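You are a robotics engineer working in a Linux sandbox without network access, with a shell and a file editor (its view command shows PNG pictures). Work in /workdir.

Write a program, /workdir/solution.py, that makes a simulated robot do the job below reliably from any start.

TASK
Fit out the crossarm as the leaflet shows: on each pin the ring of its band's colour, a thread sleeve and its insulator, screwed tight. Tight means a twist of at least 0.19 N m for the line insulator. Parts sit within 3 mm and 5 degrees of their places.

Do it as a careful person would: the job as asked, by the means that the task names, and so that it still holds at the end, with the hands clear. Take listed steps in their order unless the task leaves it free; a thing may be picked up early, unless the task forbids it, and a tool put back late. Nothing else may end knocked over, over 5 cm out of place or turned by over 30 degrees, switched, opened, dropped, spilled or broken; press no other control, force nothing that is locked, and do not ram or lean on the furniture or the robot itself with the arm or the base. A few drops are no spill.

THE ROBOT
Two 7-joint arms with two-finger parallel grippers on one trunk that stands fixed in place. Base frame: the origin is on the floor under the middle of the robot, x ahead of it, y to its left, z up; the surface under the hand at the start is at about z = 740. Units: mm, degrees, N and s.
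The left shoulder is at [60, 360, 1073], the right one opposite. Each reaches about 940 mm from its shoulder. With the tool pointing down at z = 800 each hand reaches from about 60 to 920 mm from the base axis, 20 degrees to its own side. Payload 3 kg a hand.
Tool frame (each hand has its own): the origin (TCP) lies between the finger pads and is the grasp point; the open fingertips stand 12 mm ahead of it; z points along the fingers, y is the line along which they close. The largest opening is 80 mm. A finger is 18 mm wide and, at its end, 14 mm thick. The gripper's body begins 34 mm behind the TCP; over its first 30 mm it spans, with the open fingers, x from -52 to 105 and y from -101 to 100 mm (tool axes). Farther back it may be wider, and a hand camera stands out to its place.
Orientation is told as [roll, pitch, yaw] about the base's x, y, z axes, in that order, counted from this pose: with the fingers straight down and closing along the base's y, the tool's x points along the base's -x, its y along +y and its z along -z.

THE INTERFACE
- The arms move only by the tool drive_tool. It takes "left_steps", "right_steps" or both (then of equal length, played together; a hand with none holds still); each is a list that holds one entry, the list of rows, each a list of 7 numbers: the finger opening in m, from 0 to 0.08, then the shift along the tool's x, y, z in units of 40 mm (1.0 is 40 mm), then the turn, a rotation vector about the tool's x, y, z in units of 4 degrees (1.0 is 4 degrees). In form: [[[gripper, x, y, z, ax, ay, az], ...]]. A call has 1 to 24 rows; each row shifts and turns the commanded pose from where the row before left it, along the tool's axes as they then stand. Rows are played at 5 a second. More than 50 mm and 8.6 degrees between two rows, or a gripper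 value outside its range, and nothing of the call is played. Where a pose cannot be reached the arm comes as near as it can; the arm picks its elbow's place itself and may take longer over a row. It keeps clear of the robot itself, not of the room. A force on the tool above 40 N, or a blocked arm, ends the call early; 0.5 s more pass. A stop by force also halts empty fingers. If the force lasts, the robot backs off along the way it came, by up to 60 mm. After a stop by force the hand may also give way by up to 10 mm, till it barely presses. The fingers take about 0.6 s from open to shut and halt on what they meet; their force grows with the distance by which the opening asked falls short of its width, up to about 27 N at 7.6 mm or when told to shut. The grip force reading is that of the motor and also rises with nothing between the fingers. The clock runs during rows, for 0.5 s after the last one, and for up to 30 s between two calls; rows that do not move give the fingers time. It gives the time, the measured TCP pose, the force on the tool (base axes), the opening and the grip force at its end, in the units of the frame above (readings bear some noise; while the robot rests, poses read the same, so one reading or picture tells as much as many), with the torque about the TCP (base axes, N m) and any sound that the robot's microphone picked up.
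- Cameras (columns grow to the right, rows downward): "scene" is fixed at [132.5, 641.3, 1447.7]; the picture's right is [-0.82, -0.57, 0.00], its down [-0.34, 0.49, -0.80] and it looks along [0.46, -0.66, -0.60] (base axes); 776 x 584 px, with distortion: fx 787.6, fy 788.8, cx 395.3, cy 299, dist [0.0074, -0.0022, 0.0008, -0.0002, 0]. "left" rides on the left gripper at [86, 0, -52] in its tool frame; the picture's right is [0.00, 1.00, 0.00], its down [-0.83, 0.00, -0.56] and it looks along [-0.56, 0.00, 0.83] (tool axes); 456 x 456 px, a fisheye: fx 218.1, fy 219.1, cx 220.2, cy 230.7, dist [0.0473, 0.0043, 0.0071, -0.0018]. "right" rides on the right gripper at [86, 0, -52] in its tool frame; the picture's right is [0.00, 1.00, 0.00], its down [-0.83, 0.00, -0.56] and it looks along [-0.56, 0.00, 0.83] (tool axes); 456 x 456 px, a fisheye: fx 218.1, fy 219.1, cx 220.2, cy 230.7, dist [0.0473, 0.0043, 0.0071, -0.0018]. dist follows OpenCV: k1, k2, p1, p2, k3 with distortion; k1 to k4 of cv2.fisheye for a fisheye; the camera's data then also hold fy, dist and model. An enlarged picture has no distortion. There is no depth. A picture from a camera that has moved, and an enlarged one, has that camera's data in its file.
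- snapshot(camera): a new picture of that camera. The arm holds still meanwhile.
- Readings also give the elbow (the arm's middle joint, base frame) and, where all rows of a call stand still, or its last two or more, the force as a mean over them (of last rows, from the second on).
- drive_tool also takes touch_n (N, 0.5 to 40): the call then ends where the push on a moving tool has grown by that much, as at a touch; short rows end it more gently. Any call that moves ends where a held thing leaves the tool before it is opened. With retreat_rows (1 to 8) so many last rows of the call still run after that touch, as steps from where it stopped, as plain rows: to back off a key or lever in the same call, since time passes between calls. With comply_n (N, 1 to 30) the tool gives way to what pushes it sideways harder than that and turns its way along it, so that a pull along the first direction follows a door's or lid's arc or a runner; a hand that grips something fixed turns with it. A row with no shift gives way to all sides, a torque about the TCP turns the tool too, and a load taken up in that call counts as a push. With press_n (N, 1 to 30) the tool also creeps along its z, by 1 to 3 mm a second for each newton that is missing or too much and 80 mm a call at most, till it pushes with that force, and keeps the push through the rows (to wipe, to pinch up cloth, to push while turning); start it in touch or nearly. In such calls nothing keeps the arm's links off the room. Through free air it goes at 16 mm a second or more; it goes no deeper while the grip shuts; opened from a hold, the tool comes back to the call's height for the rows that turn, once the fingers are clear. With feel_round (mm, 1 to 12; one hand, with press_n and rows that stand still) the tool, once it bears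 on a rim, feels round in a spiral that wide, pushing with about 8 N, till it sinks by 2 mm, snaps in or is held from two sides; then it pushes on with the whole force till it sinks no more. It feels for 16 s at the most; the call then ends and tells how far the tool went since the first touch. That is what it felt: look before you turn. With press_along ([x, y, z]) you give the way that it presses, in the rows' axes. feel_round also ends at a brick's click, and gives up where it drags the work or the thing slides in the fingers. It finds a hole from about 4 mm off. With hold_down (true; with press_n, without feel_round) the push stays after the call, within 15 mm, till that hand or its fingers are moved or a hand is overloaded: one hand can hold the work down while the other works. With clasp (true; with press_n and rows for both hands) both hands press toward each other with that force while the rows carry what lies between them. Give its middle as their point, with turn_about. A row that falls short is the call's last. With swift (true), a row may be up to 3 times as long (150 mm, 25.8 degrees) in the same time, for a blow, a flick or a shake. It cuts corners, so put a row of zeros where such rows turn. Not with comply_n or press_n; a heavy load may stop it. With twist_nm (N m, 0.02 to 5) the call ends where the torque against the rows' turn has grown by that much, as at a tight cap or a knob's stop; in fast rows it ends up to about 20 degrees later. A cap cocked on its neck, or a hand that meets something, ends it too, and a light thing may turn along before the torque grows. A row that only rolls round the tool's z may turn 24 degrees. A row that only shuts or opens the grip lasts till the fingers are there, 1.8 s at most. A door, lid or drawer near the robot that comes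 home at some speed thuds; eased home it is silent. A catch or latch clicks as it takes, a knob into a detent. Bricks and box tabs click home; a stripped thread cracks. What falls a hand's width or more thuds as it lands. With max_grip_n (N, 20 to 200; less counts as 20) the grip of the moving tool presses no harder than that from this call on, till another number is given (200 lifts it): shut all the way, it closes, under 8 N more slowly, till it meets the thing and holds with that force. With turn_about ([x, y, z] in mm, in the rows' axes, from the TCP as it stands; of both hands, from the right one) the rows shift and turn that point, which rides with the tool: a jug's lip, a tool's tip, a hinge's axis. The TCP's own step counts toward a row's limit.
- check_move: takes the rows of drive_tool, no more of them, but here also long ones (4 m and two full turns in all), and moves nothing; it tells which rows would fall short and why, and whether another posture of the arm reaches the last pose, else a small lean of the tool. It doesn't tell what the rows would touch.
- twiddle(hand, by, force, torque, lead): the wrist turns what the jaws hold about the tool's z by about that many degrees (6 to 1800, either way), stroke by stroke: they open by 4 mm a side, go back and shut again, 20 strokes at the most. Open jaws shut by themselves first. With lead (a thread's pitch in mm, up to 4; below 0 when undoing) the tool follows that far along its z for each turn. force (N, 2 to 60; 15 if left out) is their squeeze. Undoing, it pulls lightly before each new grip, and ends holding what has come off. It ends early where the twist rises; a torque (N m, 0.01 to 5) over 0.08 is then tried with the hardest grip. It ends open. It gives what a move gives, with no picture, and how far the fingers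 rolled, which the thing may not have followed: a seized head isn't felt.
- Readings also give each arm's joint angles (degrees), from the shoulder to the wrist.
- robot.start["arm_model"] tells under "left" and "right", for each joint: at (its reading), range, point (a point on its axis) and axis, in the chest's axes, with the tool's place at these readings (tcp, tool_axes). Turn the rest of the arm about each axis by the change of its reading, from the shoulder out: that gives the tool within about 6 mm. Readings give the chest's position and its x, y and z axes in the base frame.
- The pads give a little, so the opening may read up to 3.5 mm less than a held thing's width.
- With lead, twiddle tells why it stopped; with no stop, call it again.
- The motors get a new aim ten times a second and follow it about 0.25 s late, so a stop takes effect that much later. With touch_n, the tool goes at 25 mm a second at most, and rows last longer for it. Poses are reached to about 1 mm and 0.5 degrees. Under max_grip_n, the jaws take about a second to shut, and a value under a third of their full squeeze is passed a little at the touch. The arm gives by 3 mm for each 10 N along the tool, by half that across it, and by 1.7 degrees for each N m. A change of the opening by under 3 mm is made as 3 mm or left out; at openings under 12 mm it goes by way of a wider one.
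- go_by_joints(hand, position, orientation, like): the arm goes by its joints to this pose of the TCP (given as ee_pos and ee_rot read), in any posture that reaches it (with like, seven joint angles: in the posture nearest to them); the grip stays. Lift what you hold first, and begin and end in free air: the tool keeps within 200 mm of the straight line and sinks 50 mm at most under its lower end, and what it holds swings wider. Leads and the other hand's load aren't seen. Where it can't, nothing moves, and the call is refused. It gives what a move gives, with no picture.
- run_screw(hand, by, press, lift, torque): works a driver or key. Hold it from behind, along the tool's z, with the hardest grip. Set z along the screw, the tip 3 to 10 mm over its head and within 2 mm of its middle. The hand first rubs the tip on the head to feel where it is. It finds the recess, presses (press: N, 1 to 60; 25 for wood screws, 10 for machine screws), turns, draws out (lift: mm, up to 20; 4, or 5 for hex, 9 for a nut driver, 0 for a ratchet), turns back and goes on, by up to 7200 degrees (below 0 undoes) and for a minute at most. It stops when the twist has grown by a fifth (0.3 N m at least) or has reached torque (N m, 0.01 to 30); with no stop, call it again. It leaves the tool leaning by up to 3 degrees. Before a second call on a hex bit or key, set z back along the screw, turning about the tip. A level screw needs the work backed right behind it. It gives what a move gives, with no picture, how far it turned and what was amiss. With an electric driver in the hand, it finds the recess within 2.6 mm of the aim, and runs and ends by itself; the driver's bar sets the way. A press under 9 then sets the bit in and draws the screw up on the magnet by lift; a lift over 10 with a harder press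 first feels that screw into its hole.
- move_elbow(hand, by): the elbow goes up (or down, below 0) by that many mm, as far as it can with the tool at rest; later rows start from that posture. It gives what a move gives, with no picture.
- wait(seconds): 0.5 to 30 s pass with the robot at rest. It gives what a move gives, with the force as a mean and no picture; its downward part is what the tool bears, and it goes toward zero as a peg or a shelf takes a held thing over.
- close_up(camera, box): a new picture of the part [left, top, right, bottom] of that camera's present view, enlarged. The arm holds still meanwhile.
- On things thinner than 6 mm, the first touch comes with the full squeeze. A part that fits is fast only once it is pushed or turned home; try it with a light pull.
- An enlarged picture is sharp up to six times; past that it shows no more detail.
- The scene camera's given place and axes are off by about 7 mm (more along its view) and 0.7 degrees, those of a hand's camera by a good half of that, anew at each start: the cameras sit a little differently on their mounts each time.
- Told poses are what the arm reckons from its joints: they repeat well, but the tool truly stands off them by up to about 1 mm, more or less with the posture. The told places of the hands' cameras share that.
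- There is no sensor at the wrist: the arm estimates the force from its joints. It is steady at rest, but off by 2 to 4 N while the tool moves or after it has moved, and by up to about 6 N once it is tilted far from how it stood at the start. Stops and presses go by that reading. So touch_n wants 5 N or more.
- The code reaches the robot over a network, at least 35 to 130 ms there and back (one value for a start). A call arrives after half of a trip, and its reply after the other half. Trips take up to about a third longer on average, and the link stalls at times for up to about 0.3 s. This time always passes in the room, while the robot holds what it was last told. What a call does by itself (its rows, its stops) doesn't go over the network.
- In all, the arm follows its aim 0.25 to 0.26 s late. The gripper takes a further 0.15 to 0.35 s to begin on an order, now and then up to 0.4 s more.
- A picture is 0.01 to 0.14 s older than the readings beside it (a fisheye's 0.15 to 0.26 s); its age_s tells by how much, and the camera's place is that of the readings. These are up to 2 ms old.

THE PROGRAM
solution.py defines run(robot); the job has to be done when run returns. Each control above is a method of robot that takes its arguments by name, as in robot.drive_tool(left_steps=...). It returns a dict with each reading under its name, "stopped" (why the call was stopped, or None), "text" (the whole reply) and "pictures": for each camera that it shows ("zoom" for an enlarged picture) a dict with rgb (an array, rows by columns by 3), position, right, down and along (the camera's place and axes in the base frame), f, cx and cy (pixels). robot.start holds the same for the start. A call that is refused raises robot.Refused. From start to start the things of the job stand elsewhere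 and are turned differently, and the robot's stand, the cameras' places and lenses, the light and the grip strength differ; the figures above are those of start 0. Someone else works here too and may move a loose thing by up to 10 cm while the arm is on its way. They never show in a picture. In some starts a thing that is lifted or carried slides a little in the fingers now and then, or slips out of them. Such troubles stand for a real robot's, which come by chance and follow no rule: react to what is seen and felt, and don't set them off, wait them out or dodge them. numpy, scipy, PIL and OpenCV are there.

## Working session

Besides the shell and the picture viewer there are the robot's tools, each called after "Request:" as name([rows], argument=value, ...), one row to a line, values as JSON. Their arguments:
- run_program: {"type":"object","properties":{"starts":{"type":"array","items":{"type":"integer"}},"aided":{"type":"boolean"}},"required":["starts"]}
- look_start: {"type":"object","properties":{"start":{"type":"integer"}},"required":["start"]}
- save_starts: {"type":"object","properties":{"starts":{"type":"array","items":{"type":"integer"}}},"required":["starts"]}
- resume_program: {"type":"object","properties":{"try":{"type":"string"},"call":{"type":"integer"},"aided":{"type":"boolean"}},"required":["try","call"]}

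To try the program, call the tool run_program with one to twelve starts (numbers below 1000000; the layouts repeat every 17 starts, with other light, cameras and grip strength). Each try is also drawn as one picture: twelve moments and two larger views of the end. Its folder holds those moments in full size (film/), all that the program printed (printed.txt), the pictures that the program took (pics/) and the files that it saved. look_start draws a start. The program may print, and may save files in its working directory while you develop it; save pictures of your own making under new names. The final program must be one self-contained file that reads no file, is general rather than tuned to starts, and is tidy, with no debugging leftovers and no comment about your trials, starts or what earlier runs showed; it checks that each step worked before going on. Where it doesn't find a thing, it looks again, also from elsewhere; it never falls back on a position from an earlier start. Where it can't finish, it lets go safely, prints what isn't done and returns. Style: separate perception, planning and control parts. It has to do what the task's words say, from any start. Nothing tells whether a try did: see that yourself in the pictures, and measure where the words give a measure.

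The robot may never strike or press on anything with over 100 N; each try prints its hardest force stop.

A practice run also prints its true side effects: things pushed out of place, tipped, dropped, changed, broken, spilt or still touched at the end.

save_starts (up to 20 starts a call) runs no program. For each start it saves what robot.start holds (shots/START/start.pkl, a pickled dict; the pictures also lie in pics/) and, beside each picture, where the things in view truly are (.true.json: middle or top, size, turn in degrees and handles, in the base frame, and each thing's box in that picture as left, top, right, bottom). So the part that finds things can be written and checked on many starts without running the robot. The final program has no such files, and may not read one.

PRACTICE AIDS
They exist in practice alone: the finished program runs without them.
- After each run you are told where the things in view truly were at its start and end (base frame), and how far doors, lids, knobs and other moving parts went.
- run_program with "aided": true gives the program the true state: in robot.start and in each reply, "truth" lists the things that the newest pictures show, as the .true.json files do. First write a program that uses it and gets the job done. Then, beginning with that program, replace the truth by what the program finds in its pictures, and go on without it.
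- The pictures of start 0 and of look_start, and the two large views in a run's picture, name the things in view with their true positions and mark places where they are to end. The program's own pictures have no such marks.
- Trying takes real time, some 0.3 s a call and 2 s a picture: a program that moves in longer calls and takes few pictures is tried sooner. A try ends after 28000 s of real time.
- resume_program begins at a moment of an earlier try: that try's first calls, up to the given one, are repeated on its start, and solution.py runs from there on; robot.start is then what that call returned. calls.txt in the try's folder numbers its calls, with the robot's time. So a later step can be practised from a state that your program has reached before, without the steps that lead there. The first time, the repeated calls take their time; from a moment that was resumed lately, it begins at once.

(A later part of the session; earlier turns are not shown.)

```bash
cd /workdir/dev; cat src/a_model.py src/e_control.py
```

```text
"""Fit out the crossarm: a ring, a thread sleeve and an insulator on each pin.

Parts of this file: the job's model, perception, planning, control, the job.
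Units are mm, degrees, N and N m; places are in the base frame.
"""
import itertools
from contextlib import suppress
from dataclasses import dataclass, field, replace
from functools import cached_property, lru_cache

import cv2
import numpy as np
from scipy.optimize import least_squares
from scipy.spatial.transform import Rotation
from scipy.stats import qmc

# ============================================================================
# Model: what the leaflet asks for, and the shapes of the things and the hand
# ============================================================================

HANDS = ("left", "right")
BAND_COLOURS = ("yellow", "green", "red", "blue")
INSULATOR_FOR = {"yellow": "brown", "green": "brown", "red": "brown", "blue": "white"}
KIND_OF = {**dict.fromkeys(BAND_COLOURS, "ring"), "orange": "sleeve",
           "brown": "insulator", "white": "insulator"}
STEPS = ("ring", "sleeve", "insulator")

UP = np.array([0.0, 0.0, 1.0])
TABLE_Z = 740.0
BAR_BOTTOM, BAR_TOP, NUT_TOP, PIN_STEP, PIN_TOP = TABLE_Z + np.array([12, 52, 58, 109, 140.0])
BAR_HALF_WIDTH, BAND_HALF_LENGTH, BAR_OVERHANG, PIN_SPACING = 20.0, 34.0, 45.0, 200.0
LEAFLET_HALF_WIDTH, LEAFLET_LEAN, LEAFLET_HEIGHT, LEAFLET_DEPTH = 210.0, 125.0, 265.0, 193.0

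# Round parts as convex pieces, each a list of (radius, height over the foot).
PROFILE = {
    "ring": [[(17, 0), (18, 1), (18, 15), (17, 16)]],
    "sleeve": [[(10, 0), (10.4, 1), (10.4, 27), (9, 31)]],
    "insulator": [[(37, 0), (39.5, 4.5), (39, 16), (33, 33.5), (20, 46)],
                  [(20, 46), (20, 56)],
                  [(20, 56), (25, 61), (25, 72), (21, 80.5), (11, 85)]],
}
HEIGHT = {"ring": 16.0, "sleeve": 31.0, "insulator": 85.0}
RADIUS = {"ring": 18.0, "sleeve": 10.5, "insulator": 40.0}
GRIP_WIDTH = {"ring": 36.0, "sleeve": 21.0, "insulator": 50.0}
SEAT_Z = {"ring": NUT_TOP, "sleeve": PIN_TOP - 28.0, "insulator": PIN_TOP - 57.0}
RESTING_TILTS = {"ring": (0, 90), "sleeve": (0, 90, 180), "insulator": (0, 104, 180)}
RING_HOLE, SLEEVE_BORE, THREAD_PITCH, THREAD_LENGTH = 9.0, 7.3, 4.0, 12.0

TOOL_DOWN = np.diag([-1.0, 1.0, -1.0])
FINGER_TIP, PALM, CAMERA_IN_TOOL = 12.0, 34.0, (86.0, 0.0, -52.0)


def unit(vector):
    return vector / np.linalg.norm(vector)


def turn(axis, degrees):
    return Rotation.from_rotvec(np.radians(degrees) * np.asarray(axis, float)).as_matrix()


def angle_between(a, b):
    return np.degrees(np.arccos(np.clip(unit(a) @ unit(b), -1, 1)))


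def heading(degrees):
    return np.array([np.cos(np.radians(degrees)), np.sin(np.radians(degrees)), 0.0])


def bearing(vector):
    return np.degrees(np.arctan2(vector[1], vector[0]))


def wrap(degrees):
    return (degrees + 180.0) % 360.0 - 180.0


def at_height(point, z):
    return np.array([point[0], point[1], z], float)


def shortest_turn(a, b):
    """The least rotation that takes direction a to direction b."""
    axis = np.cross(a, b)
    if np.linalg.norm(axis) < 1e-9:
        return np.eye(3) if a @ b > 0 else turn(unit(np.cross(a, [0.6, 0.8, 0.1])), 180)
    return turn(unit(axis), angle_between(a, b))


@dataclass(frozen=True, eq=False)
class Pose:
    """A frame: its origin, and its axes as the columns of a matrix."""
    origin: np.ndarray
    axes: np.ndarray = field(default_factory=lambda: np.eye(3))

    def apply(self, points):
        return np.asarray(points, float) @ self.axes.T + self.origin

    def local(self, points):
        return (np.asarray(points, float) - self.origin) @ self.axes

    def __matmul__(self, other):
        return Pose(self.apply(other.origin), self.axes @ other.axes)

    def inverse(self):
        return Pose(-self.origin @ self.axes, self.axes.T)

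    def shifted(self, by):
        return Pose(self.origin + by, self.axes)

    def at_height(self, z):
        return Pose(at_height(self.origin, z), self.axes)

    @property
    def axis(self):
        return self.axes[:, 2]


def angle_apart(one, other):
    """The angle of the turn from one pose to another."""
    return np.degrees(np.arccos(np.clip((np.sum(one.axes * other.axes) - 1) / 2, -1, 1)))


def box_corners(low, high):
    return np.array(list(itertools.product(*zip(low, high))), float)


def lathe(profile, sides=48):
    a = np.linspace(0, 2 * np.pi, sides, endpoint=False)
    return np.vstack([np.c_[r * np.cos(a), r * np.sin(a), np.full(sides, z)] for r, z in profile])


SHAPE = {kind: [lathe(piece) for piece in pieces] for kind, pieces in PROFILE.items()}
NUT_SHAPE = lathe([(14.5, BAR_TOP - TABLE_Z), (14.5, NUT_TOP + 1.2 - TABLE_Z)], 6) @ turn(UP, 30)
PIN_SHAPE = [lathe([(r, z - TABLE_Z) for r, z in piece]) for piece in (
    [(8, NUT_TOP), (8, PIN_STEP), (6.5, PIN_STEP + 3)],
    [(6.5, PIN_STEP + 3), (6.5, PIN_TOP - 2), (5, PIN_TOP)])]


def finger_boxes(opening):
    """The fingers as boxes (low corner, high corner) in the tool frame."""
    half = opening / 2
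    one = [((-9, half, -6), (9, half + 14, FINGER_TIP)),
           ((-10, half + 5, -18), (10, half + 21, -6)),
           ((-11, half + 8, -PALM), (11, half + 27, -18))]
    return one + [((lo[0], -hi[1], lo[2]), (hi[0], -lo[1], hi[2])) for lo, hi in one]


BODY_BOXES = [((-20, -105, -85), (20, 105, -PALM)),      # palm
              ((-32, -105, -150), (32, 105, -85)),       # back of the hand
              ((-45, -45, -190), (45, 45, -105)),        # flange
              ((-53, -16, -86), (-20, 16, -44)),         # box beside the palm
              ((72, -13, -80), (98, 13, -48)),           # camera
              ((98, -13, -80), (106, 13, -59)),
              ((20, -6, -100), (72, 6, -68))]            # camera stalk


class Chain:
    """An arm's joints, as the robot describes them at the start."""

    def __init__(self, start, hand):
        model = start["arm_model"][hand]
        self.chest = Pose(np.array(start["chest position"]), np.transpose(start["chest axes"]))
        self.tcp = Pose(np.array(model["tcp"]), np.transpose(model["tool_axes"]))
        self.joints = list(zip(np.array(model["point"]), model["axis"], model["at"]))
        self.limits = np.transpose(np.add(model["range"], (3, -3)))

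    def tool(self, posture):
        """The tool's pose at these joint angles."""
        pose = self.chest
        for (point, axis, at), angle in zip(self.joints, posture):
            pose = pose @ Pose(point, turn(axis, angle - at)) @ Pose(-point)
        return pose @ self.tcp


def resting(kind, place, tilt=0.0, direction=0.0):
    """A part's pose on the table: its middle over the place, its top tilted toward the direction."""
    axes = turn(UP, direction) @ turn([0, 1, 0], tilt)
    lowest = min((piece @ axes[2]).min() for piece in SHAPE[kind])
    return Pose(at_height(place - axes[:, 2] * HEIGHT[kind] / 2, TABLE_Z - lowest), axes)


@dataclass(eq=False)
class Part:
    """A loose part. Its frame has the origin at its foot and z along its axis."""
    colour: str
    pose: Pose
    quality: float = 1.0

    @property
    def kind(self):
        return KIND_OF[self.colour]

    @property
    def middle(self):
        return self.pose.apply([0, 0, HEIGHT[self.kind] / 2])

    @property
    def lies(self):
        return abs(self.pose.axis[2]) < 0.7

    def pieces(self):
        return [self.pose.apply(piece) for piece in SHAPE[self.kind]]

    def reversed(self):
        return replace(self, pose=self.pose @ Pose(UP * HEIGHT[self.kind], turn([0, 1, 0], 180)))


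@dataclass(eq=False)
class Pin:
    """A pin. Its frame lies on the table under it, with x along the crossarm."""
    colour: str
    pose: Pose
    seen_by: dict = field(default_factory=dict)
    mounted: list = field(default_factory=list)     # the kinds of part that were put on it
    done: list = field(default_factory=list)        # those that were then found to sit right

    def place(self, hand=None):
        """Where the pin stands as that hand reckons it."""
        return self.seen_by.get(hand, self.pose).origin

    def colour_for(self, kind):
        return {"ring": self.colour, "sleeve": "orange", "insulator": INSULATOR_FOR[self.colour]}[kind]

    def pieces(self):
        on_pin = [piece + UP * (SEAT_Z[kind] - TABLE_Z) for kind in self.mounted for piece in SHAPE[kind]]
        return [self.pose.apply(piece) for piece in [NUT_SHAPE, *PIN_SHAPE, *on_pin]]


@dataclass(eq=False)
class Bench:
    """All that is known to be on the table."""
    pins: list
    leaflet: Pose = None
    parts: list = field(default_factory=list)

    @property
    def bar(self):
        """The crossarm's frame: on the table under its middle, x along it."""
        ends = self.pins[0].pose.origin, self.pins[-1].pose.origin
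        return Pose(at_height(np.mean(ends, 0), TABLE_Z), turn(UP, bearing(ends[1] - ends[0])))

    def bar_boxes(self):
        """The crossarm's tube and its two feet, in its own frame."""
        half = 1.5 * PIN_SPACING + BAR_OVERHANG
        boxes = [((-half, -BAR_HALF_WIDTH, BAR_BOTTOM - TABLE_Z), (half, BAR_HALF_WIDTH, BAR_TOP - TABLE_Z))]
        for x in (-PIN_SPACING, PIN_SPACING):
            boxes += [((x - 24, -42, 0), (x + 24, 42, 16)), ((x - 16, -26, 0), (x + 16, 26, 42))]
        return boxes

    def fixed_pieces(self, but=None):
        pieces = [self.bar.apply(box_corners(*box)) for box in self.bar_boxes()]
        pieces += [piece for pin in self.pins if pin is not but for piece in pin.pieces()]
        if self.leaflet is not None:
            levels = np.linspace(0, 1, 23)
            for pair in zip(levels, levels[1:]):
                pieces.append(self.leaflet.apply(
                    [(x, y, share * LEAFLET_HEIGHT) for y in (-LEAFLET_HALF_WIDTH, LEAFLET_HALF_WIDTH) for share in pair
                     for x in (share * LEAFLET_LEAN, LEAFLET_DEPTH + share * (LEAFLET_LEAN - LEAFLET_DEPTH))]))
        return pieces

    def pieces(self, *but):
        """The convex pieces of all things but these pins and parts."""
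        pin = next((thing for thing in but if thing in self.pins), None)
        return self.fixed_pieces(pin) + [piece for part in self.parts if part not in but for piece in part.pieces()]

    def still_loose(self, colour):
        """How many parts of a colour are not fitted yet."""
        return sum(pin.colour_for(KIND_OF[colour]) == colour and KIND_OF[colour] not in pin.done for pin in self.pins)


# ============================================================================
# Control
# ============================================================================

class Trouble(Exception):
    """A step did not go as it should."""


class Refusal(Trouble):
    """The robot did not take a call, and nothing has moved."""


class Link:
    """The connection to the robot, with its latest readings."""

    def __init__(self, robot):
        self.robot, self.readings = robot, robot.start

    def call(self, control, **arguments):
        try:
            reply = getattr(self.robot, control)(**arguments)
        except self.robot.Refused as refusal:
            raise Refusal(f"{control} was refused: {refusal}")
        if "left_ee_pos" in reply:
            self.readings = reply
        leaning = [line for line in reply["text"].splitlines() if "leant on" in line]
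        return dict(reply, stopped=leaning[0]) if leaning else reply


def shares_of_way(size, ease):
    """Shares from just after 0 to 1, at most 1 / size apart; with ease, they start and end slowly."""
    for count in itertools.count(max(1, int(np.ceil(size)))):
        steps = np.minimum(np.minimum(np.arange(count) + 1, count - np.arange(count)), 3 if ease else 1)
        if steps.max() * size <= 1.001 * steps.sum():
            return np.cumsum(steps) / steps.sum()


class Arm:
    """One arm with its gripper and camera."""
    ROWS_PER_CALL, ROW_SHIFT, ROW_TURN = 24, 45.0, 8.0
    LIGHT_GRIP_N, FULL_GRIP_N = 20, 200
    ROCKS = ((1, 24), (1, -24), (0, 10), (0, -10), (2, 30))     # the tool's axis and the angle about it

    def __init__(self, link, hand):
        self.link, self.hand, self.chain = link, hand, Chain(link.readings, hand)
        self.aim, self.aim_weight = self.pose, 3
        self.opening, self.shaken = 80.0, False
        picture = link.readings["pictures"][hand]
        first = View(picture, self.pose, self.width)
        self.lens, self.camera_in_tool = picture, self.pose.inverse() @ first.told
        self.mount, self.table_colour = np.zeros(6), first.table_colour

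    # ---- readings

    def _read(self, name):
        return np.array(self.link.readings[f"{self.hand}_{name}"], float)

    @property
    def pose(self):
        return Pose(self._read("ee_pos"),
                    Rotation.from_euler("xyz", self._read("ee_rot"), degrees=True).as_matrix() @ TOOL_DOWN)

    @property
    def width(self):
        return float(self._read("grip_width"))

    @property
    def joints(self):
        return self._read("joint angles")

    @property
    def twisted(self):
        """Whether the elbow has wandered far from its usual place, or the arm has failed to follow."""
        return self.shaken or abs(self.joints[2]) > 45

    def holds(self, width):
        return self.opening == 0 and abs(self.width - width + 1) < 4

    # ---- pictures

    def wide_view(self):
        picture = self.link.call("snapshot", camera=self.hand)["pictures"][self.hand]
        view = View(picture, self.pose, self.width, self.mount)
        self.table_colour = view.table_colour
        return view

    def close_view(self, points, margin):
        """An enlarged picture that shows these points with so many mm around them."""
        camera = self.pose @ self.camera_in_tool
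        now = dict(self.lens, position=camera.origin, **dict(zip(("right", "down", "along"), camera.axes.T)))
        wide = View(now, mount=self.mount, table_colour=self.table_colour)
        pixels = wide.project(points)
        low, high = pixels.min(0), pixels.max(0)
        half = (high - low).max() / 2 + margin * wide.pixels_per_mm(np.mean(points, 0))
        half = np.clip(half, wide.size[0] / 12, wide.size[0] / 3)
        middle = np.clip((low + high) / 2, half, wide.size - half)
        box = [int(edge) for edge in (*(middle - half), *(middle + half))]
        picture = self.link.call("close_up", camera=self.hand, box=box)["pictures"]["zoom"]
        return View(picture, self.pose, self.width, self.mount, self.table_colour)

    # ---- motion

    def _way(self, goals, shift, turn_by, ease=False):
        """Poses from the aim through the goals, each within this shift and turn of the one before."""
        way, roll = [self.aim], self.joints[6]
        for goal in goals:
            angles = swing(self.hand, way[-1], goal, roll)
            change = angles[1] - angles[0]
            size = max(np.linalg.norm(goal.origin - way[-1].origin) / shift,
                       (abs(change[3]) + np.linalg.norm(change[:3])) / turn_by)
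            way += between(way[-1], goal, angles, shares_of_way(size, ease))
            roll += SIDE[self.hand] * change[3]
        return way

    def _row(self, start, goal):
        step = start.inverse() @ goal
        return [float(value) for value in (self.opening / 1000, *step.origin / 40,
                                           *Rotation.from_matrix(step.axes).as_rotvec(degrees=True) / 4)]

    def drive(self, rows, **options):
        return self.link.call("drive_tool", **{f"{self.hand}_steps": [rows]}, **options)

    def still_rows(self, count):
        return [self._row(self.aim, self.aim)] * count

    def lose_aim(self):
        """After a call that moved the commanded pose by itself, start from the measured one."""
        self.aim, self.aim_weight = self.pose, 1

    def _track_aim(self):
        """The commanded pose isn't told, so it is averaged from the poses reached in free air."""
        shift = self.pose.origin - self.aim.origin
        roll = Rotation.from_matrix(self.pose.axes @ self.aim.axes.T).as_rotvec()
        if np.linalg.norm(shift) > 2.5 or np.degrees(np.linalg.norm(roll)) > 1.2:
            return self.lose_aim()
        self.aim_weight = min(self.aim_weight + 1, 5)
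        self.aim = Pose(self.aim.origin + shift / self.aim_weight,
                        Rotation.from_rotvec(roll / self.aim_weight).as_matrix() @ self.aim.axes)

    def _follow(self, way, **options):
        """Drive along poses that start at the aim. Returns why it was stopped, if it was."""
        for first in range(0, len(way) - 1, self.ROWS_PER_CALL):
            poses = way[first:first + self.ROWS_PER_CALL + 1]
            reply = self.drive([self._row(*pair) for pair in zip(poses, poses[1:])], **options)
            if reply["stopped"]:
                self.shaken |= any(word in reply["stopped"] for word in ("blocked", "leant"))
                self.lose_aim()
                return reply["stopped"]
            self.aim = poses[-1]
            if "out of reach" in reply["text"]:
                self._check_arrival()
        return None

    def move(self, *goals, step=ROW_SHIFT, touch=None):
        """Go through the goals on straight lines. With touch (N), tell whether it was met."""
        options = {} if touch is None else {"touch_n": touch}
        stopped = self._follow(self._way(goals, step, self.ROW_TURN, ease=touch is None), **options)
        if stopped and touch is not None and "force" in stopped:
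            return True
        if stopped:
            raise Trouble(stopped.split(";")[0])
        if np.linalg.norm(self.pose.origin - self.aim.origin) > 4:
            self.drive(self.still_rows(3))
        self._check_arrival()
        self._track_aim()
        return False

    def _check_arrival(self):
        missed, askew = np.linalg.norm(self.pose.origin - self.aim.origin), angle_apart(self.pose, self.aim)
        if missed > 8 or askew > 4:
            self.shaken = True
            self.lose_aim()
            raise Trouble(f"the {self.hand} arm fell short by {missed:.0f} mm and {askew:.0f} degrees")

    def can_follow(self, goals):
        """Whether the arm would get through these poses."""
        for turn_by in (15, 20, 30, 50):
            way = self._way(goals, 400, turn_by)
            if len(way) <= self.ROWS_PER_CALL + 1:
                break
        rows = [self._row(*pair) for pair in zip(way, way[1:])][:self.ROWS_PER_CALL]
        text = self.link.call("check_move", **{f"{self.hand}_steps": [rows]})["text"]
        DBG("check", len(rows), text[:230]) if "fall short" in text else None
        return "would fall short" not in text

    def settle(self, goal, within=0.45):
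        """Nudge the tool till it is measured over the goal; friction holds it back a little."""
        for _ in range(4):
            miss = at_height(goal.origin - self.pose.origin, 0)
            if np.linalg.norm(miss) < within:
                return
            self.drive([self._row(self.aim, self.aim.shifted(0.7 * miss))] + self.still_rows(1))
            self.aim = self.aim.shifted(0.7 * miss)

    def _go_by_joints(self, pose, posture):
        angles = Rotation.from_matrix(pose.axes @ TOOL_DOWN).as_euler("xyz", degrees=True)
        reply = self.link.call("go_by_joints", hand=self.hand, position=pose.origin.tolist(),
                               orientation=angles.tolist(), like=posture.tolist())
        self.lose_aim()
        DBG("joints", self.hand, self.pose.origin, self.joints, reply["stopped"])
        if reply["stopped"]:
            raise Trouble(reply["stopped"])

    def unwind(self):
        """Go by the joints to the parking place and posture."""
        for posture in unwinding(self.hand, self.chain, self.joints):
            if np.abs(posture - self.joints).max() > 4:
                with suppress(Refusal):
                    self._go_by_joints(self.chain.tool(posture), posture)
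        self._go_by_joints(tool_pose(PARKING_PLACE[self.hand], 0), PARKING_POSTURE)
        self.shaken = False

    def _press_down(self, rows, force, **options):
        self.drive(rows, press_n=force, press_along=[float(value) for value in -self.aim.axes[2]], **options)
        self.lose_aim()

    def feel_down(self, force):
        """From a touch on a rim, feel for the hole and push straight down till it sinks no more."""
        self._press_down(self.still_rows(4), force, feel_round=3.5)

    def wipe(self, shift, force):
        """Press down on what is just under the fingertips, and move sideways."""
        self._press_down(self.still_rows(7) + [self._row(self.aim, self.aim.shifted(shift / 12))] * 12, force)

    def draw_up(self, by, force):
        """Lift what is held till it catches, with a grip so light that it gives when it does."""
        self.drive(self.still_rows(3), max_grip_n=self.LIGHT_GRIP_N)
        try:
            self.move(self.aim.shifted(by * UP), step=2, touch=force)
        finally:
            self.drive(self.still_rows(1), max_grip_n=self.FULL_GRIP_N)

    def twiddle(self, opening, degrees, torque):
        """Screw in what lies between the fingers. Tells whether the twist ended it."""
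        self.set_opening(opening)
        reply = self.link.call("twiddle", hand=self.hand, by=degrees, torque=torque, lead=THREAD_PITCH)
        DBG("twiddle", [l for l in reply["text"].split("\n") if not l.startswith(("left", "right", "chest"))], self.pose.origin)
        self.lose_aim()
        self.opening = min(self.width, 80.0)
        return "twist" in reply["text"]

    def set_opening(self, opening):
        """Open to so many mm; 0 grips."""
        if opening != self.opening:
            self.opening = float(opening)
            self._follow([self.aim] * 2)

    def release(self, opening):
        """Open from a grip. A part that clings to one pad pulls the hand aside; then the hand is rocked free."""
        gripping = self.pose
        self.set_opening(opening)
        for axis, degrees in self.ROCKS * 2:
            rocked = gripping @ Pose(np.zeros(3), turn(np.eye(3)[axis], degrees))
            if np.linalg.norm(self.pose.origin - gripping.origin) > 4 and rocked.axis[2] < max(gripping.axis[2], -0.9):
                DBG("clings", axis, degrees, self.pose.origin - gripping.origin)
                self._follow(self._way([rocked, gripping], self.ROW_SHIFT, 3))
```

```bash
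cd /workdir/dev; cp -r src src_v7; cat src/f_job.py
```

```text
# ============================================================================
# The job
# ============================================================================

SURVEY_Z, CLEAR_Z = 1100.0, 1010.0
SURVEY_STOPS = ((480, 380), (700, 340), (670, 80), (460, 100))
PIN_LOOKS = ((90, 0, 0), (0, -30, 30), (-90, 0, 0))    # yaw, step aside and rise of the tool over a pin
SURVEY_YAWS = (0, 60, -45, 130)
TOUCH_N, DRAG_N, PRESS_N, TIGHT_NM = 6.0, 7.0, 9.0, 0.5
SEAT_TOLERANCE = {"ring": 8.0, "sleeve": 3.5, "insulator": 4.0}     # for heights as the camera measures them
# Lowering onto a pin, in heights over the place of release: its goes as (end, mm per row), each ended by a touch,
# the height above which a part that has stopped is stuck on a rim, and that below which it is on the pin.
# An insulator is let go just short of its thread, which would jolt a hand that holds it as it takes.
LOWERING = {"ring": ([(0, 3)], 20, 25), "sleeve": ([(-4, 3)], 5, 14),
            "insulator": (3 * [(9, 3)] + 2 * [(4, 1)], 10, 14)}
ROUNDS, GOES_PER_ROUND, CHECKS_PER_LIST = 9, 3, 60


class Job:
    def __init__(self, robot):
        self.link = Link(robot)
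        self.arms = {hand: Arm(self.link, hand) for hand in HANDS}
        self.bench, self.upset = None, False
        self.under_way = None       # the move that is being made
        self.ruled_out = []         # moves that the arms could not follow
        self.out_of_sight = []      # hands, each with a place that it could not get to look at
        self.poor_viewpoints = []   # places of the camera from which a part could not be made out
        self.gave_way = set()       # hands that have looked at a part and left it, since the last move
        self.survey_yaws = itertools.cycle(SURVEY_YAWS)

    # ---- getting about

    def go(self, arm, goal, held=None):
        arm.move(*route(arm.hand, arm.aim, goal, arm.width, Terrain(self.bench.fixed_pieces()), held))

    def park(self, arm):
        """Take an arm up and aside, and put its elbow right. One that has failed to follow goes by its joints."""
        def parked():
            return np.linalg.norm(arm.aim.origin - PARKING_PLACE[arm.hand]) < 20

        with suppress(Trouble):
            if not arm.shaken and not parked():
                arm.move(*over(arm.aim, tool_pose(PARKING_PLACE[arm.hand], 0), arm.aim.origin[2]))
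            elif arm.aim.origin[2] < CLEAR_Z:
                arm.move(arm.aim.at_height(CLEAR_Z))
        if not arm.shaken and arm.pose.origin[2] < CLEAR_Z - 20:
            raise Trouble(f"something holds the {arm.hand} arm down")
        if arm.twisted or not parked():
            arm.unwind()

    def use(self, hand):
        """The arm of that hand, in a good posture and with the other one out of its way."""
        for arm in self.arms.values():
            if arm.hand != hand:
                self.park(arm)
        if self.arms[hand].twisted:
            self.park(self.arms[hand])
        return self.arms[hand]

    # ---- looking

    def survey(self):
        """Wide views from all over the table, by hand; each survey looks from new sides."""
        views, yaw = {hand: [] for hand in HANDS}, next(self.survey_yaws)
        for hand in HANDS:
            arm = self.use(hand)
            arm.set_opening(80)
            for x, y in SURVEY_STOPS:
                arm.move(*over(arm.aim, tool_pose([x, y * SIDE[hand], SURVEY_Z], -yaw * SIDE[hand]), SURVEY_Z))
                views[hand].append(arm.wide_view())
        return views

    def learn_bench(self):
        """Find the crossarm and the leaflet, calibrate the cameras on the pins, and find the parts."""
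        for _ in SURVEY_YAWS:
            views = self.survey()
            pins = find_pins(views["left"] + views["right"])
            if pins:
                break
        else:
            raise Trouble("the crossarm's pins were not found")
        self.bench = Bench(pins)
        self.bench.leaflet = find_leaflet(views["left"] + views["right"], self.bench.bar)
        for hand in HANDS[::-1]:
            self.learn_pins(self.use(hand))
        for pin in pins:
            pin.pose = next(iter(pin.seen_by.values()), pin.pose)
        for hand in HANDS:
            for view in views[hand]:
                view.set_mount(self.arms[hand].mount)
                note_parts(self.bench, view)
        DBG("parts", [(p.colour, p.middle[:2].round().tolist(), round(float(p.quality), 2)) for p in self.bench.parts])

    def learn_pins(self, arm):
        """Look closely at each pin that the arm can work at, from several sides."""
        looks = []
        for extra in (0, 35, -35):
            for number, pin in enumerate(self.bench.pins):
                above = at_height(pin.place(), PIN_TOP + 45)
                middle = middle_yaw(arm.hand, above) + extra
                if strain(arm.hand, tool_pose(at_height(above, ABOVE_PIN + 90), middle)) == np.inf:
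                    continue
                for yaw, aside, rise in PIN_LOOKS[::(-1) ** number]:
                    pose = tool_pose(above + rise * UP, middle + yaw)
                    pose = pose.shifted(aside * pose.axes[:, 1])
                    if strain(arm.hand, pose) < np.inf:
                        self.go(arm, pose)
                        band = box_corners((-BAND_HALF_LENGTH, -BAR_HALF_WIDTH, BAR_TOP - TABLE_Z),
                                           (BAND_HALF_LENGTH, BAR_HALF_WIDTH, BAR_TOP - TABLE_Z))
                        points = np.vstack([pin.pose.apply(band), at_height(above, PIN_TOP + 8)])
                        looks.append((arm.close_view(points, 10), pin))
            if not looks:
                return
            arm.mount, poses, agree = calibrate(looks, np.zeros(6))
            if agree > 0.55:
                for pin, pose in poses.items():
                    pin.seen_by[arm.hand] = pose
                return

    def search(self):
        for views in self.survey().values():
            for view in views:
                note_parts(self.bench, view)

    def close_look(self, arm, part):
        view = arm.close_view(np.vstack(part.pieces()), 8 + 0.4 * RADIUS[part.kind])
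        return view, view.silhouette(self.bench.fixed_pieces(), grow=4)

    def go_and_face(self, arm, part, near, looks=()):
        """Go to where the hand sees a part well; if it can, to another side than in these looks or in failed ones."""
        def times_tried(pose):
            return sum(np.linalg.norm(pose.apply(CAMERA_IN_TOOL) - place) < 90 for place in tried)

        tried = 2 * [view.camera.origin for view, _ in looks] + self.poor_viewpoints
        terrain = Terrain(self.bench.fixed_pieces())
        for pose in sorted(look_poses(arm.hand, part, near, Terrain(self.bench.pieces(part))), key=times_tried):
            way = route(arm.hand, arm.aim, pose, arm.width, terrain)
            if arm.can_follow(way):
                return arm.move(*way)
        self.out_of_sight.append((arm.hand, part.middle))
        raise Trouble(f"the {part.kind} is out of the {arm.hand} hand's sight")

    def look_again(self, arm, part, looks):
        self.go_and_face(arm, part, arm.aim, looks)
        return self.close_look(arm, part)

    def examine(self, arm, part, near):
        """Go over a part and measure how it rests; it replaces the one in the bench's list."""
        self.go_and_face(arm, part, near)
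        note_parts(self.bench, arm.wide_view())
        alike = [other for other in self.bench.parts if other.colour == part.colour]
        found = min(alike, key=lambda other: np.linalg.norm(other.middle - part.middle), default=None)
        if found is None or np.linalg.norm(found.middle - part.middle) > 60:
            raise Trouble(f"the {part.colour} {part.kind} is no longer where it was")
        self.bench.parts.remove(found)
        looks = [self.close_look(arm, found)]
        fitted = fit_resting(looks, found, [0])
        DBG("examine", part.colour, part.middle - fitted.middle, fitted.middle, fitted.quality, TRUE(fitted.middle))
        if fitted.quality < 0.65:
            looks.append(self.look_again(arm, found, looks))
            fitted = fit_fallen(looks, found)
            DBG("examine2", fitted.middle, fitted.pose.axis, fitted.quality, TRUE(fitted.middle))
            if fitted.quality < 0.35:
                self.poor_viewpoints += [view.camera.origin for view, _ in looks]
                raise Trouble(f"what looked like the {part.colour} {part.kind} is something else")
        if part.kind == "sleeve":
            if fitted.lies:
                looks.append(self.look_again(arm, fitted, []))
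            if is_reversed([view for view, _ in looks], fitted):
                fitted = fitted.reversed()
        self.bench.parts.append(fitted)
        return fitted

    def measure_hold(self, arm, move, held):
        """How a held part now sits in the fingers; the same one if it has not moved."""
        if not arm.holds(move.width):
            raise Trouble(f"the {held.kind} is no longer in the hand")
        seen = fit_held(arm.close_view(arm.pose.apply(np.vstack(held.pieces())), 14), held)
        DBG("hold", held.colour, seen.quality, seen.middle - held.middle, round(angle_between(seen.pose.axis, held.pose.axis)), "MOVED" * (seen is not held), TRUE(arm.pose.apply(held.middle)), round(angle_between(arm.pose.axes @ held.pose.axis, UP)))
        return seen

    def height_on_pin(self, arm, pin, kind):
        """How high the foot of the part of that kind on a pin is; None if three looks show none."""
        place = pin.place(arm.hand)
        above = at_height(place, max(ABOVE_PIN + 30, SEAT_Z[kind] + HEIGHT[kind] + 45))
        middle = middle_yaw(arm.hand, above)
        yaw = np.clip(wrap(lean_and_yaw(arm.hand, arm.aim)[1] - middle), -120, 120)
        for turned in np.array([0, -60, -120]) * np.sign(yaw) + yaw:
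            self.go(arm, tool_pose(above, middle + turned))
            ends = [at_height(place, z) for z in (SEAT_Z[kind], max(SEAT_Z[kind] + HEIGHT[kind] + 15, PIN_TOP))]
            height = height_on_pin(arm.close_view(np.array(ends), RADIUS[kind] + 5), pin.colour_for(kind), place)
            DBG("on pin", kind, height and height - SEAT_Z[kind], TRUE(at_height(place, SEAT_Z[kind] + HEIGHT[kind] / 2), kind))
            if height is not None:
                return height
        return None

    # ---- handling

    def approach(self, arm, move, short_by=0.0):
        arm.set_opening(move.opening)
        self.go(arm, move.above_part)
        if arm.move(move.grip.shifted(short_by * UP), step=5, touch=TOUCH_N + 2):
            raise Trouble(f"the hand met something on its way to the {move.part.kind}")
        arm.settle(move.grip, within=0.6)

    def drag(self, arm, move):
        shift = move.release.origin - move.grip.origin
        self.approach(arm, move, short_by=4)
        DBG("drag", move.part.colour, move.cost, move.opening, shift, TRUE(move.part.middle))
        arm.wipe(shift, DRAG_N)
        move.part.pose, self.under_way = move.part.pose.shifted(shift), None
        DBG("dragged", arm.pose.origin - move.release.origin, arm.force, TRUE(move.part.middle))
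        arm.move(arm.aim.at_height(ABOVE_PIN + 30))
        arm.set_opening(80)

    def grasp(self, arm, move):
        """Close the fingers on a part; returns it in the tool's frame."""
        self.approach(arm, move)
        arm.set_opening(0)
        DBG("pick", arm.hand, move.part.colour, move.cost, arm.width, arm.pose.origin - move.grip.origin, round(angle_between(move.grip.axis, -UP)), move.release and round(angle_between(move.release.axis, -UP)), "pin" if move.pin else "raise" if isinstance(move, Raising) else "aside", "cramped" * (move.opening < move.width + 9), TRUE(move.part.middle))
        if not arm.holds(move.width):
            raise Trouble(f"the fingers did not get the {move.part.kind}")
        return replace(move.held, pose=move.held.pose.shifted(arm.pose.local(move.grip.origin) * [1, 0, 1]))

    def hover(self, arm, move, held):
        """Carry a part to above its target, allowing for how it sits in the fingers by then."""
        above = move.target.shifted(move.rise)
        for _ in range(3):
            self.go(arm, above @ held.pose.inverse(), held)
            before, held = held, self.measure_hold(arm, move, held)
            if held is before:
                break
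        arm.settle(above @ held.pose.inverse())
        return held

    def let_go(self, arm, move):
        arm.release(move.opening)
        self.under_way = None
        arm.move(arm.aim.at_height(max(arm.aim.origin[2] + 40, ABOVE_PIN + 30)))

    def put_on_table(self, arm, move, held):
        self.hover(arm, move, held)
        arm.move(arm.aim.shifted(-move.rise), step=5, touch=TOUCH_N)
        self.bench.parts.append(settled(move))
        self.let_go(arm, move)

    def stand_up(self, arm, move):
        arm.move(*move.arc, step=10)
        self.bench.parts.append(settled(move))
        self.let_go(arm, move)

    def lower_onto_pin(self, arm, held):
        """Lower a part that is over its pin, feeling for the pin if it sticks. Tells whether it went on."""
        def short_by():
            return (arm.pose @ held.pose).origin[2] - RELEASE_Z[held.kind]

        goes, stuck_above, on_below = LOWERING[held.kind]
        for end, step in goes:
            if short_by() > end + 1:
                arm.move(arm.aim.shifted((end - short_by()) * UP), step=step, touch=TOUCH_N)
        DBG("lowered", held.kind, short_by(), arm.force)
        if short_by() > stuck_above:
            arm.feel_down(PRESS_N)
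            DBG("felt", held.kind, short_by(), arm.force)
        return short_by() < on_below

    def put_on_pin(self, arm, move, held):
        for _ in range(3):
            held = self.hover(arm, move, held)
            if self.lower_onto_pin(arm, held):
                return self.let_go(arm, move)
        raise Trouble(f"the {held.kind} did not go onto the {move.pin.colour} pin")

    def screw_tight(self, arm, pin, height):
        """Turn the insulator on a pin home. Tells whether the twist rose as asked."""
        half_way = SEAT_Z["insulator"] + THREAD_LENGTH / 2
        move = grasp_on_pin(arm.hand, pin, "insulator", height or half_way)
        if height and height > half_way:
            self.approach(arm, move)
        else:
            # It may have dropped past the start of the thread: it takes there when it is drawn up.
            self.grasp(arm, move)
            arm.draw_up(THREAD_LENGTH + 1, TOUCH_N + 2)
            DBG("drawn up", arm.pose.origin[2] - move.grip.origin[2])
        tight = any(arm.twiddle(move.opening, 360 * THREAD_LENGTH / THREAD_PITCH, TIGHT_NM) for _ in range(3))
        self.let_go(arm, move)
        return tight

    def put_back(self, arm, move):
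        """Put a held part where it came from or, if the arm cannot get there, on an open spot."""
        terrain = Terrain(self.bench.fixed_pieces())
        ways = ways_to_put_back(self.bench, move)
        self.under_way = next((way for way in ways if self.is_open(way)
                               and arm.can_follow(way.carry(arm.aim, terrain))), move.undone)
        self.put_on_table(arm, self.under_way, move.held)

    def recover(self):
        """Leave both hands empty and raised. A move that an arm failed to follow is not made again."""
        for arm in self.arms.values():
            move = self.under_way if self.under_way and self.under_way.hand == arm.hand else None
            arm.lose_aim()
            if arm.opening == 0 and not (move and arm.holds(move.width)):
                arm.set_opening(min(arm.width + 20, 80))
            if arm.shaken:
                if move:
                    self.ruled_out.append(move)
                self.park(arm)
            if arm.opening == 0:
                self.put_back(arm, move)
            if arm.aim.origin[2] < CLEAR_Z - 10:
                arm.move(arm.aim.at_height(CLEAR_Z))
                arm.set_opening(80)
                if self.bench:
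                    note_parts(self.bench, arm.wide_view())
        self.under_way = None

    # ---- the steps

    def is_open(self, move):
        """Whether nothing that was tried so far speaks against a move."""
        return not any(map(move.is_like, self.ruled_out)) and not any(
            hand == move.hand and np.linalg.norm(place - move.part.middle) < 20 for hand, place in self.out_of_sight)

    def options(self, pin, kind):
        """Lists of moves toward getting a part of that kind onto a pin, the best list first."""
        for part in candidates(self.bench, pin, kind):
            for moves in plans(self.bench, part, pin):
                yield list(filter(self.is_open, moves))

    def choose(self, arm, part, options):
        """The best move with this part that the arm can follow. Only once does it give way to another arm or part."""
        def elsewhere(move):
            return move.part is not part or move.hand != arm.hand

        terrain = Terrain(self.bench.fixed_pieces())
        for moves in options:
            if arm.hand in self.gave_way:
                moves = itertools.filterfalse(elsewhere, moves)
            for move in sorted(moves, key=lambda move: move.cost + 6 * elsewhere(move))[:CHECKS_PER_LIST]:
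                if elsewhere(move):
                    return None
                if arm.can_follow(move.course(arm.aim, terrain)):
                    return move
                self.ruled_out.append(move)
        return None

    def bring(self, pin, kind):
        """One move toward getting a part onto a pin; it may as well end on the table."""
        first = next(itertools.chain.from_iterable(self.options(pin, kind)), None)
        if first is None:
            self.ruled_out, self.out_of_sight = [], []
            self.search()
            raise Trouble(f"no {pin.colour_for(kind)} {kind} was found that can be taken")
        arm = self.use(first.hand)
        part = self.examine(arm, first.part, first.grip)
        move = self.choose(arm, part, self.options(pin, kind))
        if move is None:
            DBG("no move")
            return self.gave_way.add(arm.hand)
        self.gave_way.clear()
        self.under_way = move
        if isinstance(move, Drag):
            return self.drag(arm, move)
        held = self.grasp(arm, move)
        self.bench.parts.remove(part)
        if isinstance(move, Raising):
            return self.stand_up(arm, move)
        if move.pin is None:
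            return self.put_on_table(arm, move, held)
        try:
            self.put_on_pin(arm, move, held)
        finally:
            if not arm.holds(move.width) and np.linalg.norm((arm.pose.origin - pin.place())[:2]) < 40:
                pin.mounted.append(kind)

    def finish(self, pin, kind):
        """See to it that the part on a pin is seated, and an insulator tight."""
        reach_from = SHOULDER if kind == "insulator" else {hand: arm.aim.origin for hand, arm in self.arms.items()}
        arm = self.use(min(pin.seen_by, key=lambda hand: np.linalg.norm(reach_from[hand] - pin.place())))
        height, ready = self.height_on_pin(arm, pin, kind), True
        if kind == "insulator":
            try:
                ready = self.screw_tight(arm, pin, height)
            finally:
                if height is None and arm.opening == 0 and arm.width < GRIP_WIDTH["sleeve"] + 4:
                    pin.mounted.remove(kind)
            height = self.height_on_pin(arm, pin, kind) or SEAT_Z[kind]
        elif height is None:
            pin.mounted.remove(kind)
            raise Trouble(f"the {kind} is not on the pin")
        elif height > SEAT_Z[kind] + SEAT_TOLERANCE[kind]:
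            move = grasp_on_pin(arm.hand, pin, kind, max(height, RELEASE_Z[kind]))
            self.lower_onto_pin(arm, self.grasp(arm, move))
            self.let_go(arm, move)
        if not ready or height > SEAT_Z[kind] + SEAT_TOLERANCE[kind]:
            raise Trouble(f"the {kind} is not home yet")
        pin.done.append(kind)

    def work_on(self, pin, kind):
        if kind not in pin.mounted:
            self.bring(pin, kind)
        if kind in pin.mounted:
            self.finish(pin, kind)

    def stand_clear(self):
        for arm in self.arms.values():
            self.park(arm)

    def attempt(self, action, *arguments):
        """Do something, after clearing up whatever went wrong before. Tells whether it went well."""
        try:
            if self.upset:
                self.recover()
            self.upset = False
            action(*arguments)
        except (Trouble, ValueError, cv2.error) as trouble:
            print(f"setback: {trouble}")
            DBG("TROUBLE", action.__name__, [getattr(a, "colour", a) for a in arguments], trouble, "" if isinstance(trouble, Trouble) else _tb.format_exc())
            self.upset = True
        return not self.upset

    def do(self):
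        """Returns what is left undone."""
        if any(self.attempt(self.learn_bench) for _ in range(3)):
            for (step, kind), _, pin in itertools.product(enumerate(STEPS), range(ROUNDS), self.bench.pins):
                for _ in range(GOES_PER_ROUND):
                    if len(pin.done) == step:
                        self.attempt(self.work_on, pin, kind)
            undone = [f"the {kind} on the {pin.colour} pin"
                      for kind in STEPS for pin in self.bench.pins if kind not in pin.done]
        else:
            undone = ["all of it"]
        any(self.attempt(self.stand_clear) for _ in range(3))
        return undone


def run(robot):
    undone = Job(robot).do()
    print("not done: " + ", ".join(undone) if undone else "done")
```

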